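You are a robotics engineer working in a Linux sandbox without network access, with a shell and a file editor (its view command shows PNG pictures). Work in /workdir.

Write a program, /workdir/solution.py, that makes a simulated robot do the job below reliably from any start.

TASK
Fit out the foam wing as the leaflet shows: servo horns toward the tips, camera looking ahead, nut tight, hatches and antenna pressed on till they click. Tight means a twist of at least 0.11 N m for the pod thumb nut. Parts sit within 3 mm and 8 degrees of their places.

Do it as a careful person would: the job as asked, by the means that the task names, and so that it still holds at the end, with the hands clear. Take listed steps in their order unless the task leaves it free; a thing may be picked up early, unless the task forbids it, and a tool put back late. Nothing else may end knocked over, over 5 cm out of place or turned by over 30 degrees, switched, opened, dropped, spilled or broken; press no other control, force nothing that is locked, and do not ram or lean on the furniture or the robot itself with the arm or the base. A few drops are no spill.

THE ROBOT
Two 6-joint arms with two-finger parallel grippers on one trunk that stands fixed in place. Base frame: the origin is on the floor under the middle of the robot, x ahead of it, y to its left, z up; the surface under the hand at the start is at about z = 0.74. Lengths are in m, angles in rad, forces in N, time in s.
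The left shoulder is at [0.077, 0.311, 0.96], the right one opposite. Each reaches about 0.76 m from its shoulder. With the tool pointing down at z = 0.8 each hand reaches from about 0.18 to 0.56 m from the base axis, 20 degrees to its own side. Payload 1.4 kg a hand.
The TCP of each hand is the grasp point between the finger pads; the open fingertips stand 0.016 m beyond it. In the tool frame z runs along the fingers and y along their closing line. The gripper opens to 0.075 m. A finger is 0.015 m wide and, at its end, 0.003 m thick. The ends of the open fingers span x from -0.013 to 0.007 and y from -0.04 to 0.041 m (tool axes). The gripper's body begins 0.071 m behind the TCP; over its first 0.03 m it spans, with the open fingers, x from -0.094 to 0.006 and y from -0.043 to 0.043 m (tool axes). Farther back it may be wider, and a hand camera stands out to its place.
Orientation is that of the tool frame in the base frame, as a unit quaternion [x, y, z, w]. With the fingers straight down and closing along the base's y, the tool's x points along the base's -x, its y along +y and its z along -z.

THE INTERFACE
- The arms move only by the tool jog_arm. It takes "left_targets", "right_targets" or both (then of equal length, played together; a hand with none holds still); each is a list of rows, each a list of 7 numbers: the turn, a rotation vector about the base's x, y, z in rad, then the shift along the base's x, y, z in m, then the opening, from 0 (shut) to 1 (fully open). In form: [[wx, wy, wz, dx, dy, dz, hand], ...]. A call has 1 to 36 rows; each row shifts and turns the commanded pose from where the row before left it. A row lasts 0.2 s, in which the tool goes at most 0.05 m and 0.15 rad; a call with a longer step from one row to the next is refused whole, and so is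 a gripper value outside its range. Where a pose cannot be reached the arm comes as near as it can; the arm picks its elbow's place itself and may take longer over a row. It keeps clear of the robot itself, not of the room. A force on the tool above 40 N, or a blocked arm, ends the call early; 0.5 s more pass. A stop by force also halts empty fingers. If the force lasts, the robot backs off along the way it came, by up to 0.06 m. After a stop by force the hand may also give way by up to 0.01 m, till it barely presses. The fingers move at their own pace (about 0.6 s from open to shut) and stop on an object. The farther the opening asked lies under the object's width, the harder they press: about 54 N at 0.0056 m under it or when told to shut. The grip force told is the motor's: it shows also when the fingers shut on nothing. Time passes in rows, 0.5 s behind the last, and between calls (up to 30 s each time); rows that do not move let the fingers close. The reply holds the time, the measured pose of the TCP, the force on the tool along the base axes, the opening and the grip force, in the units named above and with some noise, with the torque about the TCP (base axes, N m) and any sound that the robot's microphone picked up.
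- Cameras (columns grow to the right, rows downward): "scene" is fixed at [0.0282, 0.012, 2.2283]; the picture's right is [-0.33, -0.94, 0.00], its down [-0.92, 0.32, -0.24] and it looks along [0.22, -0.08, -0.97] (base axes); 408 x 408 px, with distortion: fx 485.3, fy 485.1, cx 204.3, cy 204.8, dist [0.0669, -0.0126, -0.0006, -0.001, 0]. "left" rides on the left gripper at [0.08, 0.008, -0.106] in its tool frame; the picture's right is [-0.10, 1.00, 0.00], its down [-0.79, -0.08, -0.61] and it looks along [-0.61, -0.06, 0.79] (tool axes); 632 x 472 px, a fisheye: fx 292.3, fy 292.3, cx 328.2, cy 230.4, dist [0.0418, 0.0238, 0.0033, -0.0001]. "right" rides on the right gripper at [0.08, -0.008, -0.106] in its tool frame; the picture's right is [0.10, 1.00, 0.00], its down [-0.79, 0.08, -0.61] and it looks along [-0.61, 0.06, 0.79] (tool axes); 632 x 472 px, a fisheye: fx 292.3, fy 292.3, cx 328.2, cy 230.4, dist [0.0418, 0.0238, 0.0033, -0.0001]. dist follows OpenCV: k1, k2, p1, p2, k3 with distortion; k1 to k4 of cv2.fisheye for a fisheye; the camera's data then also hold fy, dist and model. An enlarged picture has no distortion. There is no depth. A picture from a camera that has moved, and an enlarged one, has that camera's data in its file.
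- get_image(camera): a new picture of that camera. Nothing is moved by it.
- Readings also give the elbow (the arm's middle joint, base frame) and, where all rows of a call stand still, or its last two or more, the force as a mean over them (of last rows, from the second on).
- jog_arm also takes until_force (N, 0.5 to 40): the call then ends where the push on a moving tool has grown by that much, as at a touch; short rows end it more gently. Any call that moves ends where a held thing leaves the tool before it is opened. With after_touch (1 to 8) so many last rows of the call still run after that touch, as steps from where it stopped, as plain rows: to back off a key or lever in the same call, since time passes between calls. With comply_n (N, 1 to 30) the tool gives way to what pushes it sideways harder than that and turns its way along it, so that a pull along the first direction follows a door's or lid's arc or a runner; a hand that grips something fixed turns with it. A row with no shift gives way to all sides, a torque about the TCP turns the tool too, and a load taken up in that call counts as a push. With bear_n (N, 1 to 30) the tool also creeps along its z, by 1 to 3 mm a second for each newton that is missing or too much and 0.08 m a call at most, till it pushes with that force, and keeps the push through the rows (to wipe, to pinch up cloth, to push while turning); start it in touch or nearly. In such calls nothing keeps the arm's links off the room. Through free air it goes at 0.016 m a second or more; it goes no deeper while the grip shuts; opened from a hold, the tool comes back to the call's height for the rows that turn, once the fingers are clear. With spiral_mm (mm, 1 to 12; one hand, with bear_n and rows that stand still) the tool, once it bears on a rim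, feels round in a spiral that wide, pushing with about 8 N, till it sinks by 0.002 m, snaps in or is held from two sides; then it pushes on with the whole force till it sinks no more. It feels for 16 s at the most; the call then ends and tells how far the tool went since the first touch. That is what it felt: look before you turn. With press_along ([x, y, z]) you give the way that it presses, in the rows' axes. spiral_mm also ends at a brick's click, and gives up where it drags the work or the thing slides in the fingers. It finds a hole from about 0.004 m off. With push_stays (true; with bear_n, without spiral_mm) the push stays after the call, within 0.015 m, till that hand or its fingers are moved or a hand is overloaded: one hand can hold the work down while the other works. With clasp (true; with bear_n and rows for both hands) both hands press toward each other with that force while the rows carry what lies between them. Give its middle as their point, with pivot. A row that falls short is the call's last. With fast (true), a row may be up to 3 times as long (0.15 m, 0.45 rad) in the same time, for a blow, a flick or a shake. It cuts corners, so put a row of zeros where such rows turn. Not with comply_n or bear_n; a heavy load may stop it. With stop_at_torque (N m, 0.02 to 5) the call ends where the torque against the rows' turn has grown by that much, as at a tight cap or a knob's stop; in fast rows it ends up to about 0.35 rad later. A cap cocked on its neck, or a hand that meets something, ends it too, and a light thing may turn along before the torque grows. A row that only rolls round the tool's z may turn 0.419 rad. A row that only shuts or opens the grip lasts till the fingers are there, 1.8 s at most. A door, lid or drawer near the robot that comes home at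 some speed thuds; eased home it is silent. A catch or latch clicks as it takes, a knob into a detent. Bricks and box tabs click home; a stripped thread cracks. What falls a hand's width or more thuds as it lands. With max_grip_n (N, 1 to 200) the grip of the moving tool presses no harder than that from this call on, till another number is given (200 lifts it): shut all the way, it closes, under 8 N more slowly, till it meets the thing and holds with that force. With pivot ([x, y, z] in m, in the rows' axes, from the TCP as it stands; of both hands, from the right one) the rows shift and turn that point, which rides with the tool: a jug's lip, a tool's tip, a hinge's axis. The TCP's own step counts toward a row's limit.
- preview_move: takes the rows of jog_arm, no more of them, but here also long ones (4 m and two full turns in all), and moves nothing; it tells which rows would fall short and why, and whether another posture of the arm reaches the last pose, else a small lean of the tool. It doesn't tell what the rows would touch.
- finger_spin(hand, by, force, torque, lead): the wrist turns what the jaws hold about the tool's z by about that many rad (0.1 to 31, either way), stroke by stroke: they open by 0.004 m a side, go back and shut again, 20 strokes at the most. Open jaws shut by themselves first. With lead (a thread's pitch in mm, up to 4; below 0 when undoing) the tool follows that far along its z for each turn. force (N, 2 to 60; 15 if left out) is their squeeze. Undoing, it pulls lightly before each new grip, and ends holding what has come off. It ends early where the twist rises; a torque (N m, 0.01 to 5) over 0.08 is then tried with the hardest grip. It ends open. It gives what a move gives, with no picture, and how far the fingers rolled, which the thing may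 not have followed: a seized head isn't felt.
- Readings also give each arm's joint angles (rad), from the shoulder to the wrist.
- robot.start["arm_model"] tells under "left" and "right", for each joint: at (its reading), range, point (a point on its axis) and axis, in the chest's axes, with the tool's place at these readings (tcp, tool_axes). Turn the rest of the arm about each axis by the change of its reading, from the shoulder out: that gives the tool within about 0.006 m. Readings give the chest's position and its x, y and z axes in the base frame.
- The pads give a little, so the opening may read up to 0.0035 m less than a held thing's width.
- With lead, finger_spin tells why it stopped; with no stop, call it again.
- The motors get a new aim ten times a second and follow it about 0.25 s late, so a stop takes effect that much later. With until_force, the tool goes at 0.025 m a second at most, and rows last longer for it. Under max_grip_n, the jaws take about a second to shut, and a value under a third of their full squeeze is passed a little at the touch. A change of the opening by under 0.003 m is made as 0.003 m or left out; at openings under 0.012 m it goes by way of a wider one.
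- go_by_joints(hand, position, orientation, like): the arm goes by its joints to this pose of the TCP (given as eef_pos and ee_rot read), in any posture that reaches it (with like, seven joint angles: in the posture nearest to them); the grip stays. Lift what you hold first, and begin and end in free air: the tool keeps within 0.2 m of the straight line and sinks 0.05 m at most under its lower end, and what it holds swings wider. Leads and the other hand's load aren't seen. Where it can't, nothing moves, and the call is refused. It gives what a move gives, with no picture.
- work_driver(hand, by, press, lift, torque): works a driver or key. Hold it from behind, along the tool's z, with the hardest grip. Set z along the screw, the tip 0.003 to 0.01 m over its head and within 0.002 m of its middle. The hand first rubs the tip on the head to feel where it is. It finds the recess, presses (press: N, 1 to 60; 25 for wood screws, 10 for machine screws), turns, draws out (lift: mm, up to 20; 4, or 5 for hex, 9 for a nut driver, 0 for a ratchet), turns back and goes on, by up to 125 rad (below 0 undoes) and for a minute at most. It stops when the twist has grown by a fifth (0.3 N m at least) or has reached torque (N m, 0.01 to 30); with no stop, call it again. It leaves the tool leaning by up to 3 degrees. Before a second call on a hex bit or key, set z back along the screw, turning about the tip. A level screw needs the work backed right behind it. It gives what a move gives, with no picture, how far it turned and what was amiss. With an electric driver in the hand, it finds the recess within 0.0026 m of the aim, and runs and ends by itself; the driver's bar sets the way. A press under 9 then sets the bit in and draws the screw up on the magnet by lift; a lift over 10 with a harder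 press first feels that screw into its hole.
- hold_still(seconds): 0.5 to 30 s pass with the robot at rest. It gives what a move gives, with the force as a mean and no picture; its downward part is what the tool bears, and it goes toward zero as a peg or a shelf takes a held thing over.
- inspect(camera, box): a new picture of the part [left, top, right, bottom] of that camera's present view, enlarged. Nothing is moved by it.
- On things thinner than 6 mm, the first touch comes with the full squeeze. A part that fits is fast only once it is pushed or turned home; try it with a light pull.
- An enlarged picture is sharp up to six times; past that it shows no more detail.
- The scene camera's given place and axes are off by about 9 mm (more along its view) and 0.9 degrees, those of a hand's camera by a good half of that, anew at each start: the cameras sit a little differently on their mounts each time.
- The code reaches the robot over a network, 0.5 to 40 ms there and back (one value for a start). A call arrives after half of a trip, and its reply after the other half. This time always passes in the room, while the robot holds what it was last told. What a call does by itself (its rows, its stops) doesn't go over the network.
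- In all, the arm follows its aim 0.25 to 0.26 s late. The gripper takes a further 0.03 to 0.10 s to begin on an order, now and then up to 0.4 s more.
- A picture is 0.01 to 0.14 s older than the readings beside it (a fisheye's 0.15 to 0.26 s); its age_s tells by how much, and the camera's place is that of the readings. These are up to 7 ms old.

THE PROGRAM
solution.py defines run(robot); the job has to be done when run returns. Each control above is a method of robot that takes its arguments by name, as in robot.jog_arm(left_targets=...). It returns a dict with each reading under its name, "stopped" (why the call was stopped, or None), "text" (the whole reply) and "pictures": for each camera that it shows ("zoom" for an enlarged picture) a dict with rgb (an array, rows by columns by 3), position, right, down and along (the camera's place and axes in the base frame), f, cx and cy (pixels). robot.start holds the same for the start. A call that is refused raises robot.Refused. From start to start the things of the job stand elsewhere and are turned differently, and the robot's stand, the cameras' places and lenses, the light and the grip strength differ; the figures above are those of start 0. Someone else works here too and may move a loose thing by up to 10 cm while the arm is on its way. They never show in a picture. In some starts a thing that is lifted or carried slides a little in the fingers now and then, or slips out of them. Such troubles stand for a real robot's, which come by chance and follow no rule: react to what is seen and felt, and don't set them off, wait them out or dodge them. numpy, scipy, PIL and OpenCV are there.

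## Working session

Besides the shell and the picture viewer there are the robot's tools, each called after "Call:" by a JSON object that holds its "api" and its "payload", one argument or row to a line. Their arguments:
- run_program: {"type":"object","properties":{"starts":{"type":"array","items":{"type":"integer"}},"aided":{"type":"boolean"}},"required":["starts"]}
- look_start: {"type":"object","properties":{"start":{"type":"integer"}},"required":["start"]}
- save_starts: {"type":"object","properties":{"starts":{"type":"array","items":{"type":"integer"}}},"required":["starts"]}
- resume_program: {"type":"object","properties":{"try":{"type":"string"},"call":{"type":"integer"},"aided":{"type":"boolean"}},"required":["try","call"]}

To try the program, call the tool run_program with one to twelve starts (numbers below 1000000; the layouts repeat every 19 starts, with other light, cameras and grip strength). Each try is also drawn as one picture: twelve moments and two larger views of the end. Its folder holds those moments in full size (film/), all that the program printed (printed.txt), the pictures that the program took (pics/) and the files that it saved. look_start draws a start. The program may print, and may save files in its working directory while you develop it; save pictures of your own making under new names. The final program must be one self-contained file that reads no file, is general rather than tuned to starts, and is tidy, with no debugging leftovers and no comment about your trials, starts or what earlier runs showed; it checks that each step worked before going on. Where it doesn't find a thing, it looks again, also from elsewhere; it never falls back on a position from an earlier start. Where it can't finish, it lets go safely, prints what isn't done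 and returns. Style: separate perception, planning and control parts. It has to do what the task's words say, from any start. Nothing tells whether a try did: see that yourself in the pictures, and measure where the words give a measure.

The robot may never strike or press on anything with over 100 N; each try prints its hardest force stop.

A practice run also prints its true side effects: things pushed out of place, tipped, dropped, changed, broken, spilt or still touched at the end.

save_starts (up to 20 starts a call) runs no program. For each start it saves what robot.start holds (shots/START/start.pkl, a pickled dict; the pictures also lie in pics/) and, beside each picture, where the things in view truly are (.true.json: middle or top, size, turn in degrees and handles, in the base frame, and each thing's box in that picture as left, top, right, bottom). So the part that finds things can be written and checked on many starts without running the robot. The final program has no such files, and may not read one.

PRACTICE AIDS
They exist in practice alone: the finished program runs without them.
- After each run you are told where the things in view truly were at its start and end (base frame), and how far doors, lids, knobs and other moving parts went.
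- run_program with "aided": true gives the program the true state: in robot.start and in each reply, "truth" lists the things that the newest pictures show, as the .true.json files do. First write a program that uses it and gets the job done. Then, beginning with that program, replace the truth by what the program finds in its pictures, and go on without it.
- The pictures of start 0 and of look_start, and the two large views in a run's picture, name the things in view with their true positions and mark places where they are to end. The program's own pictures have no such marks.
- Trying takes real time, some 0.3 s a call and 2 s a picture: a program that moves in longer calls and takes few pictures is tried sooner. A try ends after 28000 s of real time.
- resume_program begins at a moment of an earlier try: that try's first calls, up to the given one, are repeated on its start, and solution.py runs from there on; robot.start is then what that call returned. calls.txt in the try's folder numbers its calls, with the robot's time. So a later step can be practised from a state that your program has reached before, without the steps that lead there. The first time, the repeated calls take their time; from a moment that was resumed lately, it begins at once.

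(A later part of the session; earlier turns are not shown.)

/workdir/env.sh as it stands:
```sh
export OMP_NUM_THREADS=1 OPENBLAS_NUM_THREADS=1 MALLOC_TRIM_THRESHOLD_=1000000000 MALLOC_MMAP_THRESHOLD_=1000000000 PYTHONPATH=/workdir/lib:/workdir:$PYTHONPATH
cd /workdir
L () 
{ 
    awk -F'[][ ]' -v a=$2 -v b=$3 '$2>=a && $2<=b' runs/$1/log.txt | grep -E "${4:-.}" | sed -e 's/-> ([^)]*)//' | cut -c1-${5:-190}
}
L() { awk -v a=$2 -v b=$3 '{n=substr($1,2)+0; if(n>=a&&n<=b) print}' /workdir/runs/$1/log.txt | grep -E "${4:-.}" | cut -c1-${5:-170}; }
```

View /workdir/v/a.png

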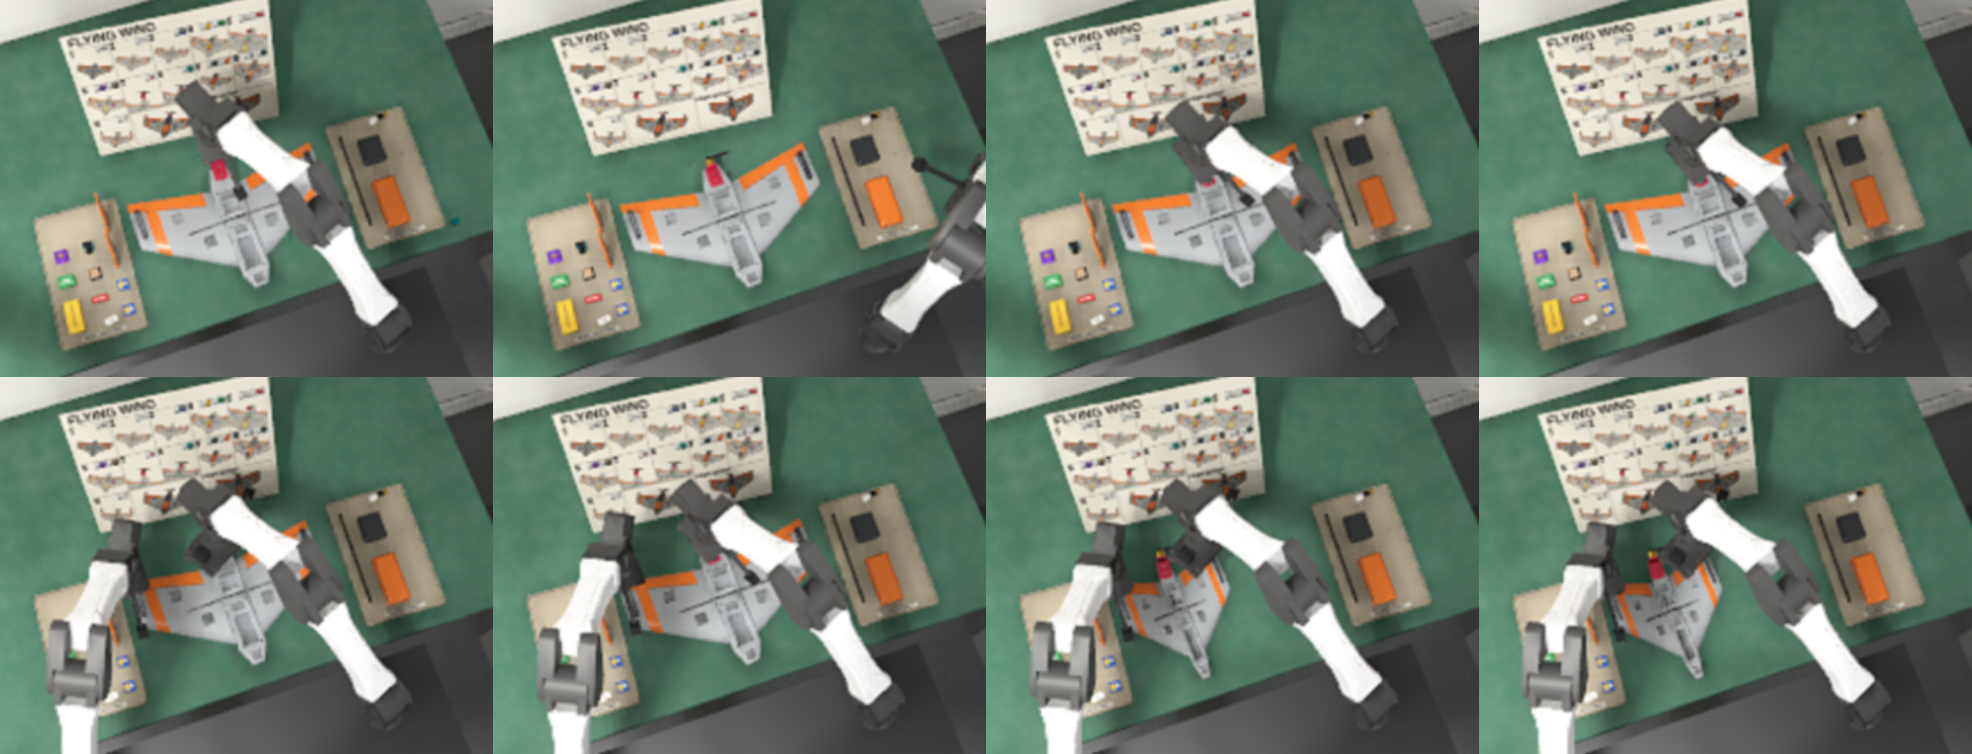

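```bash
cd /workdir; source env.sh; L 028_start11 8 14 . 260; echo; L 028_start11 84 200 "plan|look|NOTE|watch|SEAT|locate|heard|stopp" 200
```

```text
[8 12s] look L wing (8.2 1.4 2.0 | -0.1 -0.3 0.0)
[8 12s] search 21s servo:0.71 servo:0.65 batte:0.60 autop:0.75 recei:0.79 motor:0.78 trans:0.68 satel:0.00 pod:0.89 camer:0.63 fin:0.74 fin:0.00
[9 25s] L 6r (-37.2 -122.9 -56.4) -> (261.8 256.5 874.5) F (2.2 -0.5 0.3) w75.0    
[12 25s] look L wing (-1.9 -0.7 0.5 | 0.1 0.0 0.0)
[12 25s] search 1s servo:0.71 servo:0.65 batte:0.60 autop:0.75 recei:0.79 motor:0.78 trans:0.68 satel:0.62 pod:0.89 camer:0.63 fin:0.74 fin:0.00
[13 32s] L 10r (-47.4 120.4 29.3) -> (230.0 315.0 896.4) F (-0.5 -0.1 0.5) w75.0    left hand out of reach, approached as far as the arm can: row 6 (row 6: the arm would meet the robot's body; short by 0.014 m and 0.14 rad)
[13 32s] NOTE the left arm did not arrive: it fell short
[14 34s] L 7r (58.6 -247.2 64.9) -> (287.3 60.5 959.5) F (-1.5 1.4 -1.4) w75.0    

[84 131s] look L wing (1.4 -0.1 0.8 | -0.1 0.1 0.1)
[84 131s] SEAT left servo True out 0.8 0.86 (-0.3 0.2 0.5 | -0.4 0.8 -0.4) TRUE (63.0 122.0 18.0) yaw 179 tilt 0 z [6, 31]
[84 131s] plan 1.2s right servo right servo 3.2 left tilt 21 head -90 open 29 short 0.0 > left tilt 15 head -90 open 27 short 6.9 tip (0.0 -5.0 7.1) w 23.0
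[87 137s] look L wing (0.2 -0.7 0.6 | 0.3 -0.1 -0.4)
[87 137s] locate 8.3s servo True 0.76 (0.5 1.4 3.7 | 6.5 -0.0 0.2) up 1.00 oriented True
[95 152s] look L wing (-1.8 2.3 -3.0 | 0.7 -0.1 0.2) load 0.79 (-0.9 0.1 0.9 | 0.1 0.3 -0.1) rel (1.6 0.2 32.5 | 1.1 -0.4 0.2) TRUE (62.0 -122.0 51.0) yaw -1 tilt 1 z [38, 63]
[98 155s] look L wing (-0.2 -0.3 -0.6 | 0.0 0.0 -0.1) load 0.76 (-0.1 -0.0 0.1 | 0.0 0.0 0.0) rel (-4.4 -1.3 16.6 | -10.6 14.9 -0.0) TRUE (60.0 -120.0 35.0) yaw 1 tilt 19 z [18, 52]
[108 165s] look L wing (0.6 -3.7 0.3 | -0.1 -0.0 0.1) load 0.79 (-0.0 -0.0 0.1 | 0.0 0.0 -0.1) rel (4.0 -4.1 29.8 | -0.4 -0.3 0.1) TRUE (66.0 -125.0 48.0) yaw 0 tilt 1 z [36, 61]
[111 167s] look L wing (0.5 -0.5 0.2 | -0.1 -0.0 -0.0) load 0.83 (-0.0 -0.0 0.0 | 0.0 -0.0 -0.0) rel (3.4 0.1 23.0 | 9.1 -0.6 0.1) TRUE (65.0 -123.0 42.0) yaw 0 tilt 9 z [27, 56]
[121 178s] look L wing (3.0 0.5 -0.3 | 0.1 -0.0 0.9) load 0.79 (0.0 -0.0 -0.0 | -0.0 0.1 -0.0) rel (2.8 -2.9 29.3 | -0.2 -0.2 0.9) TRUE (65.2 -124.9 47.0) yaw 1 tilt 0 z [35, 60]
[124 183s] look R wing (-2.1 -7.7 6.2 | 0.5 -0.2 -1.3)
[124 183s] watch True (1.5 -0.0 0.0 | 0.0 0.2 -0.0)
[128 191s] look L wing (-0.0 -0.5 -0.1 | 0.0 0.1 -0.1) load 0.81 (-1.4 -0.0 -0.0 | -0.0 -0.2 0.0) rel (-2.5 -6.9 23.9 | -11.7 14.9 -0.3) TRUE (64.2 -124.9 41.0) yaw 1 tilt 19 z [24, 58]
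[139 203s] look L wing (1.5 1.2 0.4 | -0.1 -0.0 0.2) load 0.80 (-0.0 0.0 0.0 | 0.0 0.1 -0.1) rel (1.8 0.5 33.9 | -0.0 -0.6 0.4) TRUE (64.1 -119.9 51.0) yaw 0 tilt 0 z [39, 64]
[142 208s] look R wing (-1.2 -0.9 -0.0 | -0.1 0.0 -0.1)
[142 208s] watch True (2.0 -0.0 0.3 | -0.0 -1.1 0.0)
[146 214s] look L wing (1.5 -5.0 1.6 | -0.1 -0.5 -0.2) load 0.77 (-2.1 -0.0 -0.4 | -0.0 1.1 0.0) rel (-0.0 -5.0 31.0 | 5.8 7.2 -0.3) TRUE (62.2 -126.0 46.0) yaw -1 tilt 10 z [31, 61]
[157 223s] look L wing (-3.2 4.2 -1.9 | 0.1 0.5 0.0) load 0.81 (-0.1 0.0 0.1 | 0.0 0.1 -0.0) rel (-3.4 3.5 30.5 | 0.5 0.5 0.2) TRUE (59.1 -119.0 49.0) yaw 0 tilt 1 z [37, 62]
[160 228s] look R wing (-0.4 0.3 -2.7 | 0.3 0.4 0.5)
[160 228s] watch True (1.2 -0.0 -0.1 | -0.0 -1.0 0.0)
[164 235s] look L wing (-0.4 -0.0 0.0 | 0.1 0.1 -0.0) load 0.76 (-1.3 0.0 0.0 | -0.0 0.8 0.0) rel (2.9 -1.5 19.8 | -10.0 -1.0 0.2) TRUE (65.1 -120.9 38.0) yaw 0 tilt 10 z [23, 53]
[172 245s] NOTE the servo does not go in
[175 250s] look L wing (2.7 -2.9 0.6 | -0.2 0.1 -0.0) load 0.81 (-0.0 -0.0 0.0 | -0.0 0.3 0.0)  
[180 256s] plan 7.0s right servo right servo 1.5 right tilt 15 head 0 open 33 short 0.0 > right tilt 15 head -1 open 28 short 6.9 tip (-1.0 0.0 6.2) w 24.0
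[184 265s] look R wing (-0.2 0.5 -6.6 | -0.8 -0.4 -0.3)
[184 265s] locate 0.2s servo True 0.80 (-2.3 1.9 0.6 | 0.0 0.0 0.4) up 1.00 oriented True
[190 272s] NOTE the fingers did not get around the servo
[192 274s] plan 3.4s right servo right servo 1.6 right tilt 15 head 1 open 33 short 0.0 > right tilt 15 head -1 open 28 short 6.9 tip (-1.0 0.0 6.2) w 24.0
[195 277s] look R wing (-0.2 0.5 -0.3 | 0.1 0.0 0.1)
[195 277s] locate 0.2s servo True 0.79 (0.1 -0.0 -0.4 | 0.0 0.0 0.0) up 1.00 oriented True
```

```bash
cd /workdir; wc -l src/*.py; cat env.sh; cat dev_sol.sh
```

```text
   102 src/a_base.py
   160 src/b_shapes.py
   349 src/c_catalogue.py
   204 src/d_fit.py
   273 src/e_search.py
   138 src/f_calibration.py
   341 src/g_scene.py
   159 src/h_arm.py
   505 src/i_plan.py
   178 src/j_arm.py
   552 src/k_job.py
  2961 total
export OMP_NUM_THREADS=1 OPENBLAS_NUM_THREADS=1 MALLOC_TRIM_THRESHOLD_=1000000000 MALLOC_MMAP_THRESHOLD_=1000000000 PYTHONPATH=/workdir/lib:/workdir:$PYTHONPATH
cd /workdir
L () 
{ 
    awk -F'[][ ]' -v a=$2 -v b=$3 '$2>=a && $2<=b' runs/$1/log.txt | grep -E "${4:-.}" | sed -e 's/-> ([^)]*)//' | cut -c1-${5:-190}
}
L() { awk -v a=$2 -v b=$3 '{n=substr($1,2)+0; if(n>=a&&n<=b) print}' /workdir/runs/$1/log.txt | grep -E "${4:-.}" | cut -c1-${5:-170}; }
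#!/bin/bash
# dev_sol.sh 'python slice/expr of SEATS' cap
cat > /workdir/solution.py <<EOT
import sys,os; sys.path[:0]=['/workdir/lib','/workdir']; os.environ['OMP_NUM_THREADS']=os.environ['OPENBLAS_NUM_THREADS']='1'
from devrun import *
START=int(os.getcwd().split('start')[-1])
@guarded
def run(robot):
    ST['cap']=${2:-3600}; job=Job(Rig(robot)); ST['job']=job; job.persist(job.survey,3); job.persist(job.arrange,1)
    bad=[s.name for s in $1 if not job.fit(s)]
    checkpoint(job,'end'); job.persist(job.withdraw,3)
    print('NOT DONE',bad)
EOT
```

```bash
cd /workdir; cat src/k_job.py
```

```text
# ======================================================================================
# Control: the job
# ======================================================================================


SNAP_FORCES = (27, 31, 34)      # N
TIGHT = 0.15                    # N m
UPRIGHT = 10 * DEG


def sits_well(part):
    return standing_out(part, part.kind.shape.corners).max() < 2.3 and np.linalg.norm(misfit(part.kind, part.seat, part.frame)[:2]) < 2


def focus_on(kind, frame, border=12):
    return apply(frame, kind.shape.middle), kind.shape.extent + border


class Job:
    def __init__(self, rig):
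        self.rig, self.arms, self.scene, self.planner = rig, rig.arms, rig.scene, rig.planner
        self.done = []      # the seats that are finished

    # ---- finding things

    def survey(self):
        """Calibrates both hands and finds the wing, the leaflet, the trays and the parts."""
        self.arms["right"].park()
        for arm in self.arms.values():
            arm.other.park()
            self.calibrate(arm)
            self.survey_tray(arm)

    def calibrate(self, arm):
        scene, calibration, hand = self.scene, self.rig.calibration, arm.hand
        for y, swing in ((60, 10), (20, 10), (160, -10), (160, 35)):
            arm.travel(shift(290, SIDE[hand] * y, 960) @ turn(Z, -SIDE[hand] * swing * DEG) @ DOWNWARD)
            shots = arm.shoot((apply(arm.tool, (-10, 0, 0)), 55))
            calibration.mounts[hand], support = fit_mount([Picture(shot) for shot in shots], scene.nominal_mounts[hand], round(arm.width))
            view = scene.observe(hand, shots, arm.width, [])
            if support > 0.5 and (scene.wing_seen or scene.find_anew(view, "wing")):
                scene.balance[hand] = foam_balance(view, scene.wing)
                if scene.leaflet is None:
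                    scene.leaflet, _ = search_leaflet(view, scene.wing)
                return
        raise Trouble(f"the {hand} camera does not find the wing")

    def survey_tray(self, arm):
        scene, name, used = self.scene, TRAYS[arm.hand].name, []
        centre = apply(scene.wing, (0, SIDE[arm.hand] * 340, 0))
        for _ in range(3):
            view = arm.look_at(centre, 310, [(centre + 75 * way * X, 110) for way in (-1, 1)], used)
            if view is None:
                raise Trouble(f"there is no place to look at the {name} from")
            used.append(unit(centre - view.camera[:3, 3]))
            if name in self.rig.calibration.known or scene.find_anew(view, name, SIDE[arm.hand]):
                centre = self.rig.calibration.place(name)[:3, 3]
                parts = [part for part in scene.parts if part.kind.tray == arm.hand]
                scene.search(view, parts, centre)
                if all(part.score > LIKELY for part in parts):
                    return
        if name not in self.rig.calibration.known:
            raise Trouble(f"the {name} is not to be found")

    def look_around(self, point, distance, radius, used):
        """A new view of a point, by the hand that has it best in reach."""
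        arm = min(self.arms.values(), key=lambda arm: np.linalg.norm(point - self.rig.calibration.kinematics[arm.hand].base))
        arm.other.park()
        view = arm.look_at(point, distance, [(point, radius)], used)
        if view is None:
            raise Trouble("there is no place to look from")
        used.append(unit(point - view.camera[:3, 3]))
        return view

    def find(self, part):
        """Looks for a part: near where it was last, then over its tray, then over the whole table."""
        scene, tray = self.scene, self.rig.calibration.place(TRAYS[part.kind.tray].name)[:3, 3]
        places = [(np.r_[part.lost_at[:2], TABLE], 230)] * 2 if part.lost_at is not None else []
        places += [(tray, 290)] * 2 + [(apply(scene.wing, (x, y, 0)), 300) for x in (-40, 130) for y in (130, -130, 380, -380)]
        used = []
        for number, (point, distance) in enumerate(places):
            used = used if number and np.allclose(point, places[number - 1][0]) else []
            scene.search(self.look_around(point, distance, 0.45 * distance, used), [part], point)
            if part.score > (SURE if number < 2 else LIKELY):
                return
        if not part.lies:
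            raise Trouble(f"the {part.name} is not to be found")

    def find_lettering(self, part):
        """Looks at a part from other sides until it is known which way up it lies."""
        used = [-Z]
        for _ in range(4):
            if not part.oriented:
                point, radius = focus_on(part.kind, self.scene.where(part))
                self.scene.locate(self.look_around(point, 170, radius, used), part)
        part.oriented = True

    def find_wing(self):
        used = []
        for _ in range(3):
            view = self.look_around(self.scene.wing[:3, 3], 340, 150, used)
            if self.scene.wing_seen or self.scene.find_anew(view, "wing"):
                return
        raise Trouble("the wing is not to be found")

    # ---- taking a part

    def choose(self, seat):
        """The part for a seat and its next carry."""
        parts = [part for part in self.scene.parts if part.name == seat.kind and part.seat not in self.done]
        for part in parts:
            if not any(other.lies for other in parts):
                self.find(part)
        plans = []
        for part in sorted((part for part in parts if part.lies), key=lambda part: part.seat is None):
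            if all(carry.cost > 2 for carry, _ in plans):
                plans.append((self.planner.plan(part, seat), part))
        carry, part = min(plans, key=lambda pair: pair[0].cost)
        return part, carry

    def nudge(self, part):
        """Draws a part that cannot be taken where it lies to a better place, under the shut fingertips."""
        scene, before = self.scene, self.scene.where(part)
        plan = None if part.seat else self.planner.nudge(part)
        if plan is None:
            scene.lose(part, before[:3, 3])
            raise Trouble(f"there is no way to take the {part.name}")
        arm, (tool, way) = self.arms[plan[0]], plan[1:]
        arm.other.park()
        arm.opening = 0
        arm.travel(shift(0, 0, 35) @ tool)
        if scene.locate(arm.look(focus_on(part.kind, before, 20)), part) and gap(scene.where(part), before)[0] < 12:
            self.touch_down(arm, scene.where(part) @ inv(before) @ tool)
            arm.move(shift(0, 0, -9) @ arm.tool, stride=5)
            arm.move(shift(*way - 8 * Z) @ arm.tool, stride=8)
            arm.rise(50)
        arm.set_opening(FULL_OPENING)
        scene.lose(part, before[:3, 3] + way)

    def approach(self, part, hold):
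        """Looks at a part from close by.  Gives the hold as it is to be, or None if it needs a new plan."""
        arm, scene = self.arms[hold.hand], self.scene
        arm.other.park()
        arm.opening = hold.opening + 6 * (part.name == "fin" and part.seat is not None)
        arm.travel(shift(*35 * way_out(hold.tool)) @ hold.tool @ shift(0, 0, -20))
        view = arm.look(focus_on(part.kind, hold.frame, 20))
        if not (scene.check_seat(view, part) if part.seat else scene.locate(view, part)):
            scene.lose(part, hold.frame[:3, 3])
            scene.search(view, [part], part.lost_at)
            return None
        if part.seat and part.name == "fin" and sits_well(part):
            part.frame = shift(0, 0, misfit(part.kind, part.seat, part.frame)[2]) @ part.seat.frame      # a grip rights it
        scene.review(view, part)
        if not part.oriented:
            self.find_lettering(part)
            return None
        return self.planner.still_fits(part, hold)

    def reach_around(self, arm, tool, name):
        """Lowers the open fingers around a thing."""
        for height, stride in ((16, 20), (6, 6), (0, 4)):
            arm.move(shift(*height * way_out(tool)) @ tool, stride=stride)
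        arm.settle(tool, 1.2, 3)
        if gap(arm.tool, tool)[0] > 4:
            raise Trouble(f"the fingers did not get around the {name}")

    def take(self, part, hold):
        arm = self.arms[hold.hand]
        self.reach_around(arm, hold.tool, part.name)
        arm.set_opening(0)
        if not -4 < arm.width - hold.width < 2:
            part.score = 0.0
            raise Trouble(f"the fingers did not close on the {part.name}")
        planned = inv(hold.symmetry @ hold.grasp)
        part.taken_from = None if part.seat else hold.frame
        part.bearer = hold.hand
        part.frame = part.gripped = slipped(planned, slip_between(planned, inv(arm.tool) @ hold.frame))
        seat, part.seat, part.score, arm.grip_width = part.seat, None, 0.75, hold.width
        part.clicked = part.in_doubt = False
        if seat:
            self.draw_out(arm, part, seat, hold)
        arm.rise(45)

    def draw_out(self, arm, part, seat, hold):
        """Lifts a part out of its seat, or leaves it there if the wing comes along."""
        tool, calibration = arm.tool, self.rig.calibration
        before = calibration.state.copy(), calibration.covariance.copy()
        arm.rise(seat.rim + 14)
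        self.look_at_load(arm, part)
        if not self.scene.wing_seen or self.misfit(arm, part, seat)[2] < seat.rim:
            calibration.state, calibration.covariance = before
            calibration.loosen("wing", 6, 3)
            arm.move(shift(0, 0, 2) @ tool, stride=5)
            self.let_go(arm, part, hold)
            part.bearer, part.frame, part.seat = "wing", seat.frame @ nearest_symmetry(part.kind, seat.frame, part.frame), seat
            raise Trouble(f"the {part.name} sticks in the wing")

    # ---- leaving a part

    def look_at_load(self, arm, part):
        return arm.look(focus_on(part.kind, arm.tool @ part.frame))

    def let_go(self, arm, part, hold):
        self.scene.lay(part, hold.frame @ hold.symmetry)
        arm.set_opening(hold.opening)
        arm.rise(45, way_out(arm.tool))

    def set_down(self, part, frame=None):
        """Sets a held part down on the table, in the given pose if it can be."""
        arm = self.arms[part.bearer]
        hold = None if frame is None else self.planner.leaving(part, arm.grip_width, frame, self.planner.obstacles())[1]
        for _ in range(3):
            hold = hold or self.planner.put_aside(part, arm.grip_width)
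            if hold is None:
                raise Trouble(f"there is no way to set the {part.name} down")
            arm.travel(shift(0, 0, 30) @ hold.tool)
            self.look_at_load(arm, part)
            if part.in_doubt:
                self.watch_from_side(arm, part)
            if hold := self.planner.leaving(part, arm.grip_width, hold.frame, self.planner.obstacles())[1]:
                arm.move(shift(0, 0, 10) @ hold.tool, stride=10)
                arm.move(shift(0, 0, 2) @ hold.tool, stride=4)
                arm.move(shift(0, 0, -1.5) @ hold.tool, stride=2)
                self.let_go(arm, part, hold)
                return
        raise Trouble(f"the {part.name} keeps slipping")

    def hold_for(self, part, seat):
        arm = self.arms[part.bearer]
        _, hold = self.planner.leaving(part, arm.grip_width, self.scene.wing @ seat.frame, self.planner.obstacles(), seat)
        if hold is None:
            raise Trouble(f"the {part.name} cannot be put in as it is held")
        return hold

    def misfit(self, arm, part, seat):
        return misfit(part.kind, seat, inv(self.scene.wing) @ arm.tool @ part.frame)

    def steer(self, arm, part, seat, aim, lean=(0, 0, 0), rows=2):
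        """Moves a held part toward a point (x, y, z) off its seat, leaning by a rotation vector."""
        at, wing = self.misfit(arm, part, seat), pose(rotation=self.scene.wing[:3, :3])
        righting = (lean - at[3:]) * (np.abs(lean - at[3:]) * part.kind.shape.extent > 0.25) * (1, 1, part.kind.turns < 8)
        foot = apply(self.scene.wing @ shift(*at[:3]) @ seat.frame, (0, 0, 0))
        goal = shift(*foot) @ wing @ from_step(np.r_[aim - at[:3], righting]) @ inv(wing) @ shift(*-foot) @ arm.tool
        arm.move(goal, stride=max(gap(goal, arm.tool)[0] / (rows - 0.1), 0.1))
        return self.misfit(arm, part, seat)

    def line_up(self, arm, part, seat, corner):
        """Brings a held part to the mouth of its seat."""
        for number, (aim, lean) in enumerate(way_in(seat, corner)):
            at = self.steer(arm, part, seat, aim, lean, 4 if number in (0, 3) else 3)
            if number == 0 or number == 1 and seat.fit not in ("pocket", "slot"):
                self.look_at_load(arm, part)
        return at

    def lower_in(self, arm, part, seat, at, corner, depth):
        """Lowers a held part from the mouth of its seat to a height over it; tells whether it is caught."""
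        aside = at[:2] + 0.5 * corner if seat.fit in ("pocket", "slot") else np.zeros(2)
        at = self.steer(arm, part, seat, np.r_[aside, max(seat.rim - 3, depth - 1)], rows=4)
        at = self.steer(arm, part, seat, np.r_[at[:2], depth - 1], rows=3)
        if at[2] > depth + 1 and seat.fit in ("pocket", "slot"):
            at = self.steer(arm, part, seat, np.r_[at[:2] - corner, depth - 1])
        return at[2] < seat.caught - 1.5

    def snap_on(self, arm, part, seat, feeling):
        """Presses a held part home, if need be after feeling for its clips; tells whether it went on."""
        self.steer(arm, part, seat, np.r_[0, 0, seat.rim - 2], rows=3)
        part.clicked = feeling and arm.feel_in(SNAP_FORCES[0]) or arm.press_down(SNAP_FORCES[0])
        self.rig.calibration.loosen("wing", 2, 0.6)
        if part.clicked:
            return True
        self.look_at_load(arm, part)
        at = self.misfit(arm, part, seat)
        return at[2] < seat.caught - 1.5 and np.linalg.norm(at[:2]) < 2

    def screw_on(self, arm, part, seat):
        """Sets the nut on the stud and gives it a first turn; tells whether it has stayed on."""
        self.steer(arm, part, seat, np.r_[0, 0, seat.caught - 1], rows=3)
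        arm.move(*arm.rolls(1)[:36], bear_n=3)
        self.rig.calibration.loosen("wing", 4, 3)
        self.look_at_load(arm, part)
        at = self.misfit(arm, part, seat)
        return np.linalg.norm(at[:2]) < 2 and abs(at[2] - seat.caught) < 2.2

    def hover(self, arm, part, seat):
        """Brings a held part over its seat and measures where it is."""
        hold = self.hold_for(part, seat)
        goal = shift(0, 0, seat.rim + 22 - hold.short) @ hold.tool
        arm.travel(arm.rolls(-1, goal)[:18][-1] if seat.fit == "thread" else goal)
        view = self.look_at_load(arm, part)
        return self.scene.wing_seen or self.scene.find_anew(view, "wing")

    def insert(self, part, seat):
        """Brings a held part into its seat until it is caught there, and lets it go."""
        arm = self.arms[part.bearer]
        for attempt, corner in enumerate(np.array([(1, 1), (-1, -1), (1, 1), (1, -1), (-1, 1)])):
            seen = self.hover(arm, part, seat)
            if not seen:
                self.find_wing()
                self.hover(arm, part, seat)
            if not seen or part.in_doubt or attempt > (0 if part.kind.thin else 1):
                self.watch_from_side(arm, part)
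            hold = self.hold_for(part, seat)
            at = self.line_up(arm, part, seat, corner)
            if seat.fit == "thread":
                caught = self.screw_on(arm, part, seat)
            elif seat.fit == "click" and arm.tool[2, 2] < -math.cos(UPRIGHT):
                caught = self.snap_on(arm, part, seat, attempt > 1)
            else:
                caught = self.lower_in(arm, part, seat, at, corner, max(hold.short - 3, 0))
            self.rig.calibration.loosen("wing", 1.8, 0.5)
            if caught:
                self.let_go(arm, part, hold)
                part.bearer, part.frame, part.seat, part.askew = "wing", seat.frame @ hold.symmetry, seat, False
                return
            arm.rise(20)
        raise Trouble(f"the {part.name} does not go in")

    def watch_from_side(self, arm, part):
        """Has the other hand's camera measure how a part is held."""
        tool, used = arm.tool, []
        point, radius = focus_on(part.kind, tool @ part.frame)
        across = tool[:3, 1] * np.sign(tool[:3, 1] @ (point - self.rig.calibration.kinematics[arm.other.hand].base))
        for _ in range(2):
            view = arm.other.look_at(point, 280, [(point, radius)], used, unit(across - 0.6 * Z))
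            if view is None or self.scene.wing_seen and self.scene.watch_load(view, part, arm.tool):
                break
            used.append(unit(point - view.camera[:3, 3]))
        arm.other.park()

    # ---- making sure of a part in its seat

    def examine(self, part, afresh=False):
        """Measures how a part lies in its seat, from where a hand is or else from other places."""
        scene, used = self.scene, []
        point, radius = focus_on(part.kind, scene.where(part))
        arm = min(self.arms.values(), key=lambda arm: np.linalg.norm(arm.tool[:3, 3] - point))
        if np.linalg.norm(arm.tool[:3, 3] - point) < 130:
            used.append(unit(point - apply(arm.tool, self.rig.calibration.mounts[arm.hand][:3, 3])))
            if not afresh:
                view = arm.look((point, radius))
                if scene.wing_seen and scene.check_seat(view, part):
                    return
        for _ in range(2):
            view = self.look_around(point, 200, radius, used)
            if (scene.wing_seen or scene.find_anew(view, "wing")) and scene.check_seat(view, part):
                return
        scene.lose(part, point)
        raise Trouble(f"the {part.name} is not in its place")

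    def press(self, part, force):
        """Presses with shut fingers on a part in its seat, where it stands out the most."""
        knob = part.kind.knobs[standing_out(part, part.kind.knobs).argmax()]
        hand, tool = self.planner.touch(apply(self.scene.where(part), knob))
        if hand is None:
            raise Trouble(f"there is no way to press on the {part.name}")
        arm = self.arms[hand]
        arm.other.park()
        arm.opening = 0
        arm.travel(shift(0, 0, 25) @ tool)
        before = self.scene.wing
        arm.look(focus_on(part.kind, self.scene.where(part)))
        self.touch_down(arm, self.scene.wing @ inv(before) @ tool)
        part.clicked |= arm.press_down(force)
        self.rig.calibration.loosen("wing", 1.5, 0.4)
        arm.rise(45)
        arm.set_opening(45)

    def touch_down(self, arm, tool):
        for height in (8, 3, -1):
            arm.move(shift(0, 0, height) @ tool, stride=5)

    def secure(self, part, seat):
        """Checks a part that has been let go, and presses it if need be; tells whether it is home."""
        for attempt in range(3):
            self.examine(part)
            if not sits_well(part) and not part.clicked:
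                self.examine(part, afresh=True)
            if part.clicked or sits_well(part) and seat.fit != "click":
                return True
            if attempt == 2 or np.linalg.norm(misfit(part.kind, seat, part.frame)[:2]) > 2.5:
                break
            self.press(part, SNAP_FORCES[attempt + 1] if seat.fit == "click" else 5)
        part.askew = not sits_well(part)
        return not part.askew

    # ---- the nut

    def steady_wing(self, arm, stroke):
        """Has a hand hold the wing, clear of the other hand's stroke."""
        kinematics = self.rig.calibration.kinematics[arm.other.hand]
        middle = stroke[len(stroke) // 4:len(stroke) - len(stroke) // 4:4]
        tool = self.planner.steadying(arm.hand, sum((arm_obstacles(kinematics, other, NUT_OPENING) for other in middle), []))
        if tool is None:
            raise Trouble("there is no way to hold the wing")
        arm.opening, before = SOCKET_OPENING, self.scene.wing
        arm.travel(shift(0, 0, 35) @ tool)
        arm.look()
        self.reach_around(arm, self.scene.wing @ inv(before) @ tool, "wing")
        arm.set_opening(0)
        if arm.width < 6:
            raise Trouble("the fingers did not close on the wing")

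    def nut_height(self, arm, part):
        self.rig.calibration.loosen("wing", 2, 1)
        view = arm.look(focus_on(part.kind, self.scene.where(part), 16))
        if not (self.scene.wing_seen and self.scene.check_seat(view, part)):
            raise Trouble("the nut does not show on the stud")
        return misfit(part.kind, part.seat, part.frame)[2]

    def tighten(self, part, seat):
        """Runs the nut down the stud stroke by stroke until it is tight, while the other hand holds the wing."""
        self.examine(part)
        heights = [misfit(part.kind, seat, part.frame)[2]]
        hand = max(HANDS, key=lambda hand: min(len(self.planner.stroke(hand, heights[0])), 32) - (hand == "left"))
        arm = self.arms[hand]
        arm.other.park()
        arm.opening = NUT_OPENING
        stroke = self.planner.stroke(hand, heights[0])
        arm.travel(shift(0, 0, 20) @ stroke[len(stroke) // 2])
        self.steady_wing(arm.other, stroke)
        arm.move(*shift(0, 0, 10) @ self.planner.stroke(hand, heights[0], arm.other.as_obstacles())[:len(stroke) // 2][::-1])
        for _ in range(40):
            heights.append(self.nut_height(arm, part))
            stroke = self.planner.stroke(hand, heights[-1], arm.other.as_obstacles())
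            arm.move(stroke[0], stride=4)
            arm.set_opening(0)
            if abs(arm.width - part.kind.shape.high[0] * 2) > 3.5:
                raise Trouble("the fingers did not close on the nut")
            tight = self.turn_nut(arm, stroke, heights)
            arm.set_opening(NUT_OPENING)
            if tight:
                break
            arm.move(*shift(0, 0, 8) @ arm.rolls(-1)[:len(stroke)], swing=0.35, stride=8, fast=True)
        arm.other.set_opening(SOCKET_OPENING)
        arm.rise(45)
        arm.other.rise(45)
        return tight

    def turn_nut(self, arm, stroke, heights):
        """One stroke with the nut in the grip; tells whether it has come tight."""
        stroke = arm.rolls(1)[:len(stroke)]
        stalled = len(heights) > 3 and heights[-3] - heights[-1] < 0.2
        if heights[-1] > 1.0:
            arm.move(*stroke, stop_at_torque=2 * TIGHT, **{"bear_n": 3} if stalled else {"swing": 0.25, "fast": True})
            return False
        for _ in range(2):
            if "torque" not in (arm.move(*stroke, swing=0.05, stop_at_torque=TIGHT) or ""):
                return False
            stroke = arm.rolls(1)[:6]
        return True

    # ---- bringing things within reach

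    def slide(self, name, goal):
        """Slides the wing or a tray to a pose, if a hand can."""
        if goal is None or not (hold := self.planner.sliding(name, goal)):
            return
        arm, calibration = self.arms[hold.hand], self.rig.calibration
        arm.other.park()
        arm.opening = FULL_OPENING if name == "wing" else hold.opening + 4
        arm.travel(shift(0, 0, 45) @ hold.tool)
        self.look_over(arm, name)
        self.reach_around(arm, calibration.place(name) @ hold.grasp, name)
        opening = arm.opening
        arm.set_opening(0)
        held = inv(arm.tool) @ calibration.place(name)
        arm.move(goal @ inv(held), stride=10, swing=0.04)
        calibration.put(name, arm.tool @ held)
        arm.set_opening(opening)
        arm.rise(45)
        self.look_over(arm, name)

    def look_over(self, arm, name):
        view = arm.look()
        if name == "wing" and not (self.scene.wing_seen or self.scene.find_anew(view, "wing")):
            self.find_wing()
            raise Trouble("the wing is not where it was thought to be")

    def arrange(self):
        for tray in TRAYS.values():
            self.slide(tray.name, self.planner.tray_goal(tray.name))

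    # ---- the order of work

    def carry(self, seat):
        """Takes the part for a seat one carry further."""
        part, carry = self.choose(seat)
        if not carry.take:
            self.nudge(part)
        elif hold := self.approach(part, carry.take):
            self.take(part, hold)
            if carry.seat is None:
                self.set_down(part, carry.leave.frame)
            else:
                self.insert(part, carry.seat)

    def advance(self, seat):
        """Takes the work on a seat one step further; tells whether the seat is finished."""
        part = self.scene.occupant(seat)
        if part is None or part.askew:
            self.slide("wing", self.planner.wing_goal())
            self.carry(seat)
            part = self.scene.occupant(seat)
        if part is None or part.askew:
            return False
        return bool(self.tighten(part, seat) if seat.fit == "thread" else self.secure(part, seat))

    def recover(self):
        """Frees both hands and lifts them clear."""
        for arm in self.arms.values():
            part = self.scene.load(arm.hand)
            if not part and arm.opening < arm.width - 1.5:
                arm.set_opening(arm.width + 8)
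            if self.planner.hemmed_in(arm.hand, arm.tool, arm.width):
                arm.rise(50)
            if part:
                self.set_down(part)

    def withdraw(self):
        for arm in self.arms.values():
            arm.park()

    def persist(self, step, tries):
        """Takes a step again and again until it is through; it gives False while there is more to do."""
        for _ in range(tries):
            try:
                self.recover()
                if step() is not False:
                    return True
            except Trouble as trouble:
                self.note(str(trouble))
        return False

    def fit(self, seat):
        if self.persist(lambda: self.advance(seat), 10):
            self.done.append(seat)
        return seat in self.done

    def note(self, text):
        print(text)


def run(robot):
    job = Job(Rig(robot))
    if job.persist(job.survey, 3):
        job.persist(job.arrange, 1)
        for seat in SEATS:
            if not job.fit(seat):
                break
    job.persist(job.withdraw, 3)
    undone = [seat.name for seat in SEATS if seat not in job.done]
    print("Not fitted: " + ", ".join(undone) if undone else "The wing is fitted out.")
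```

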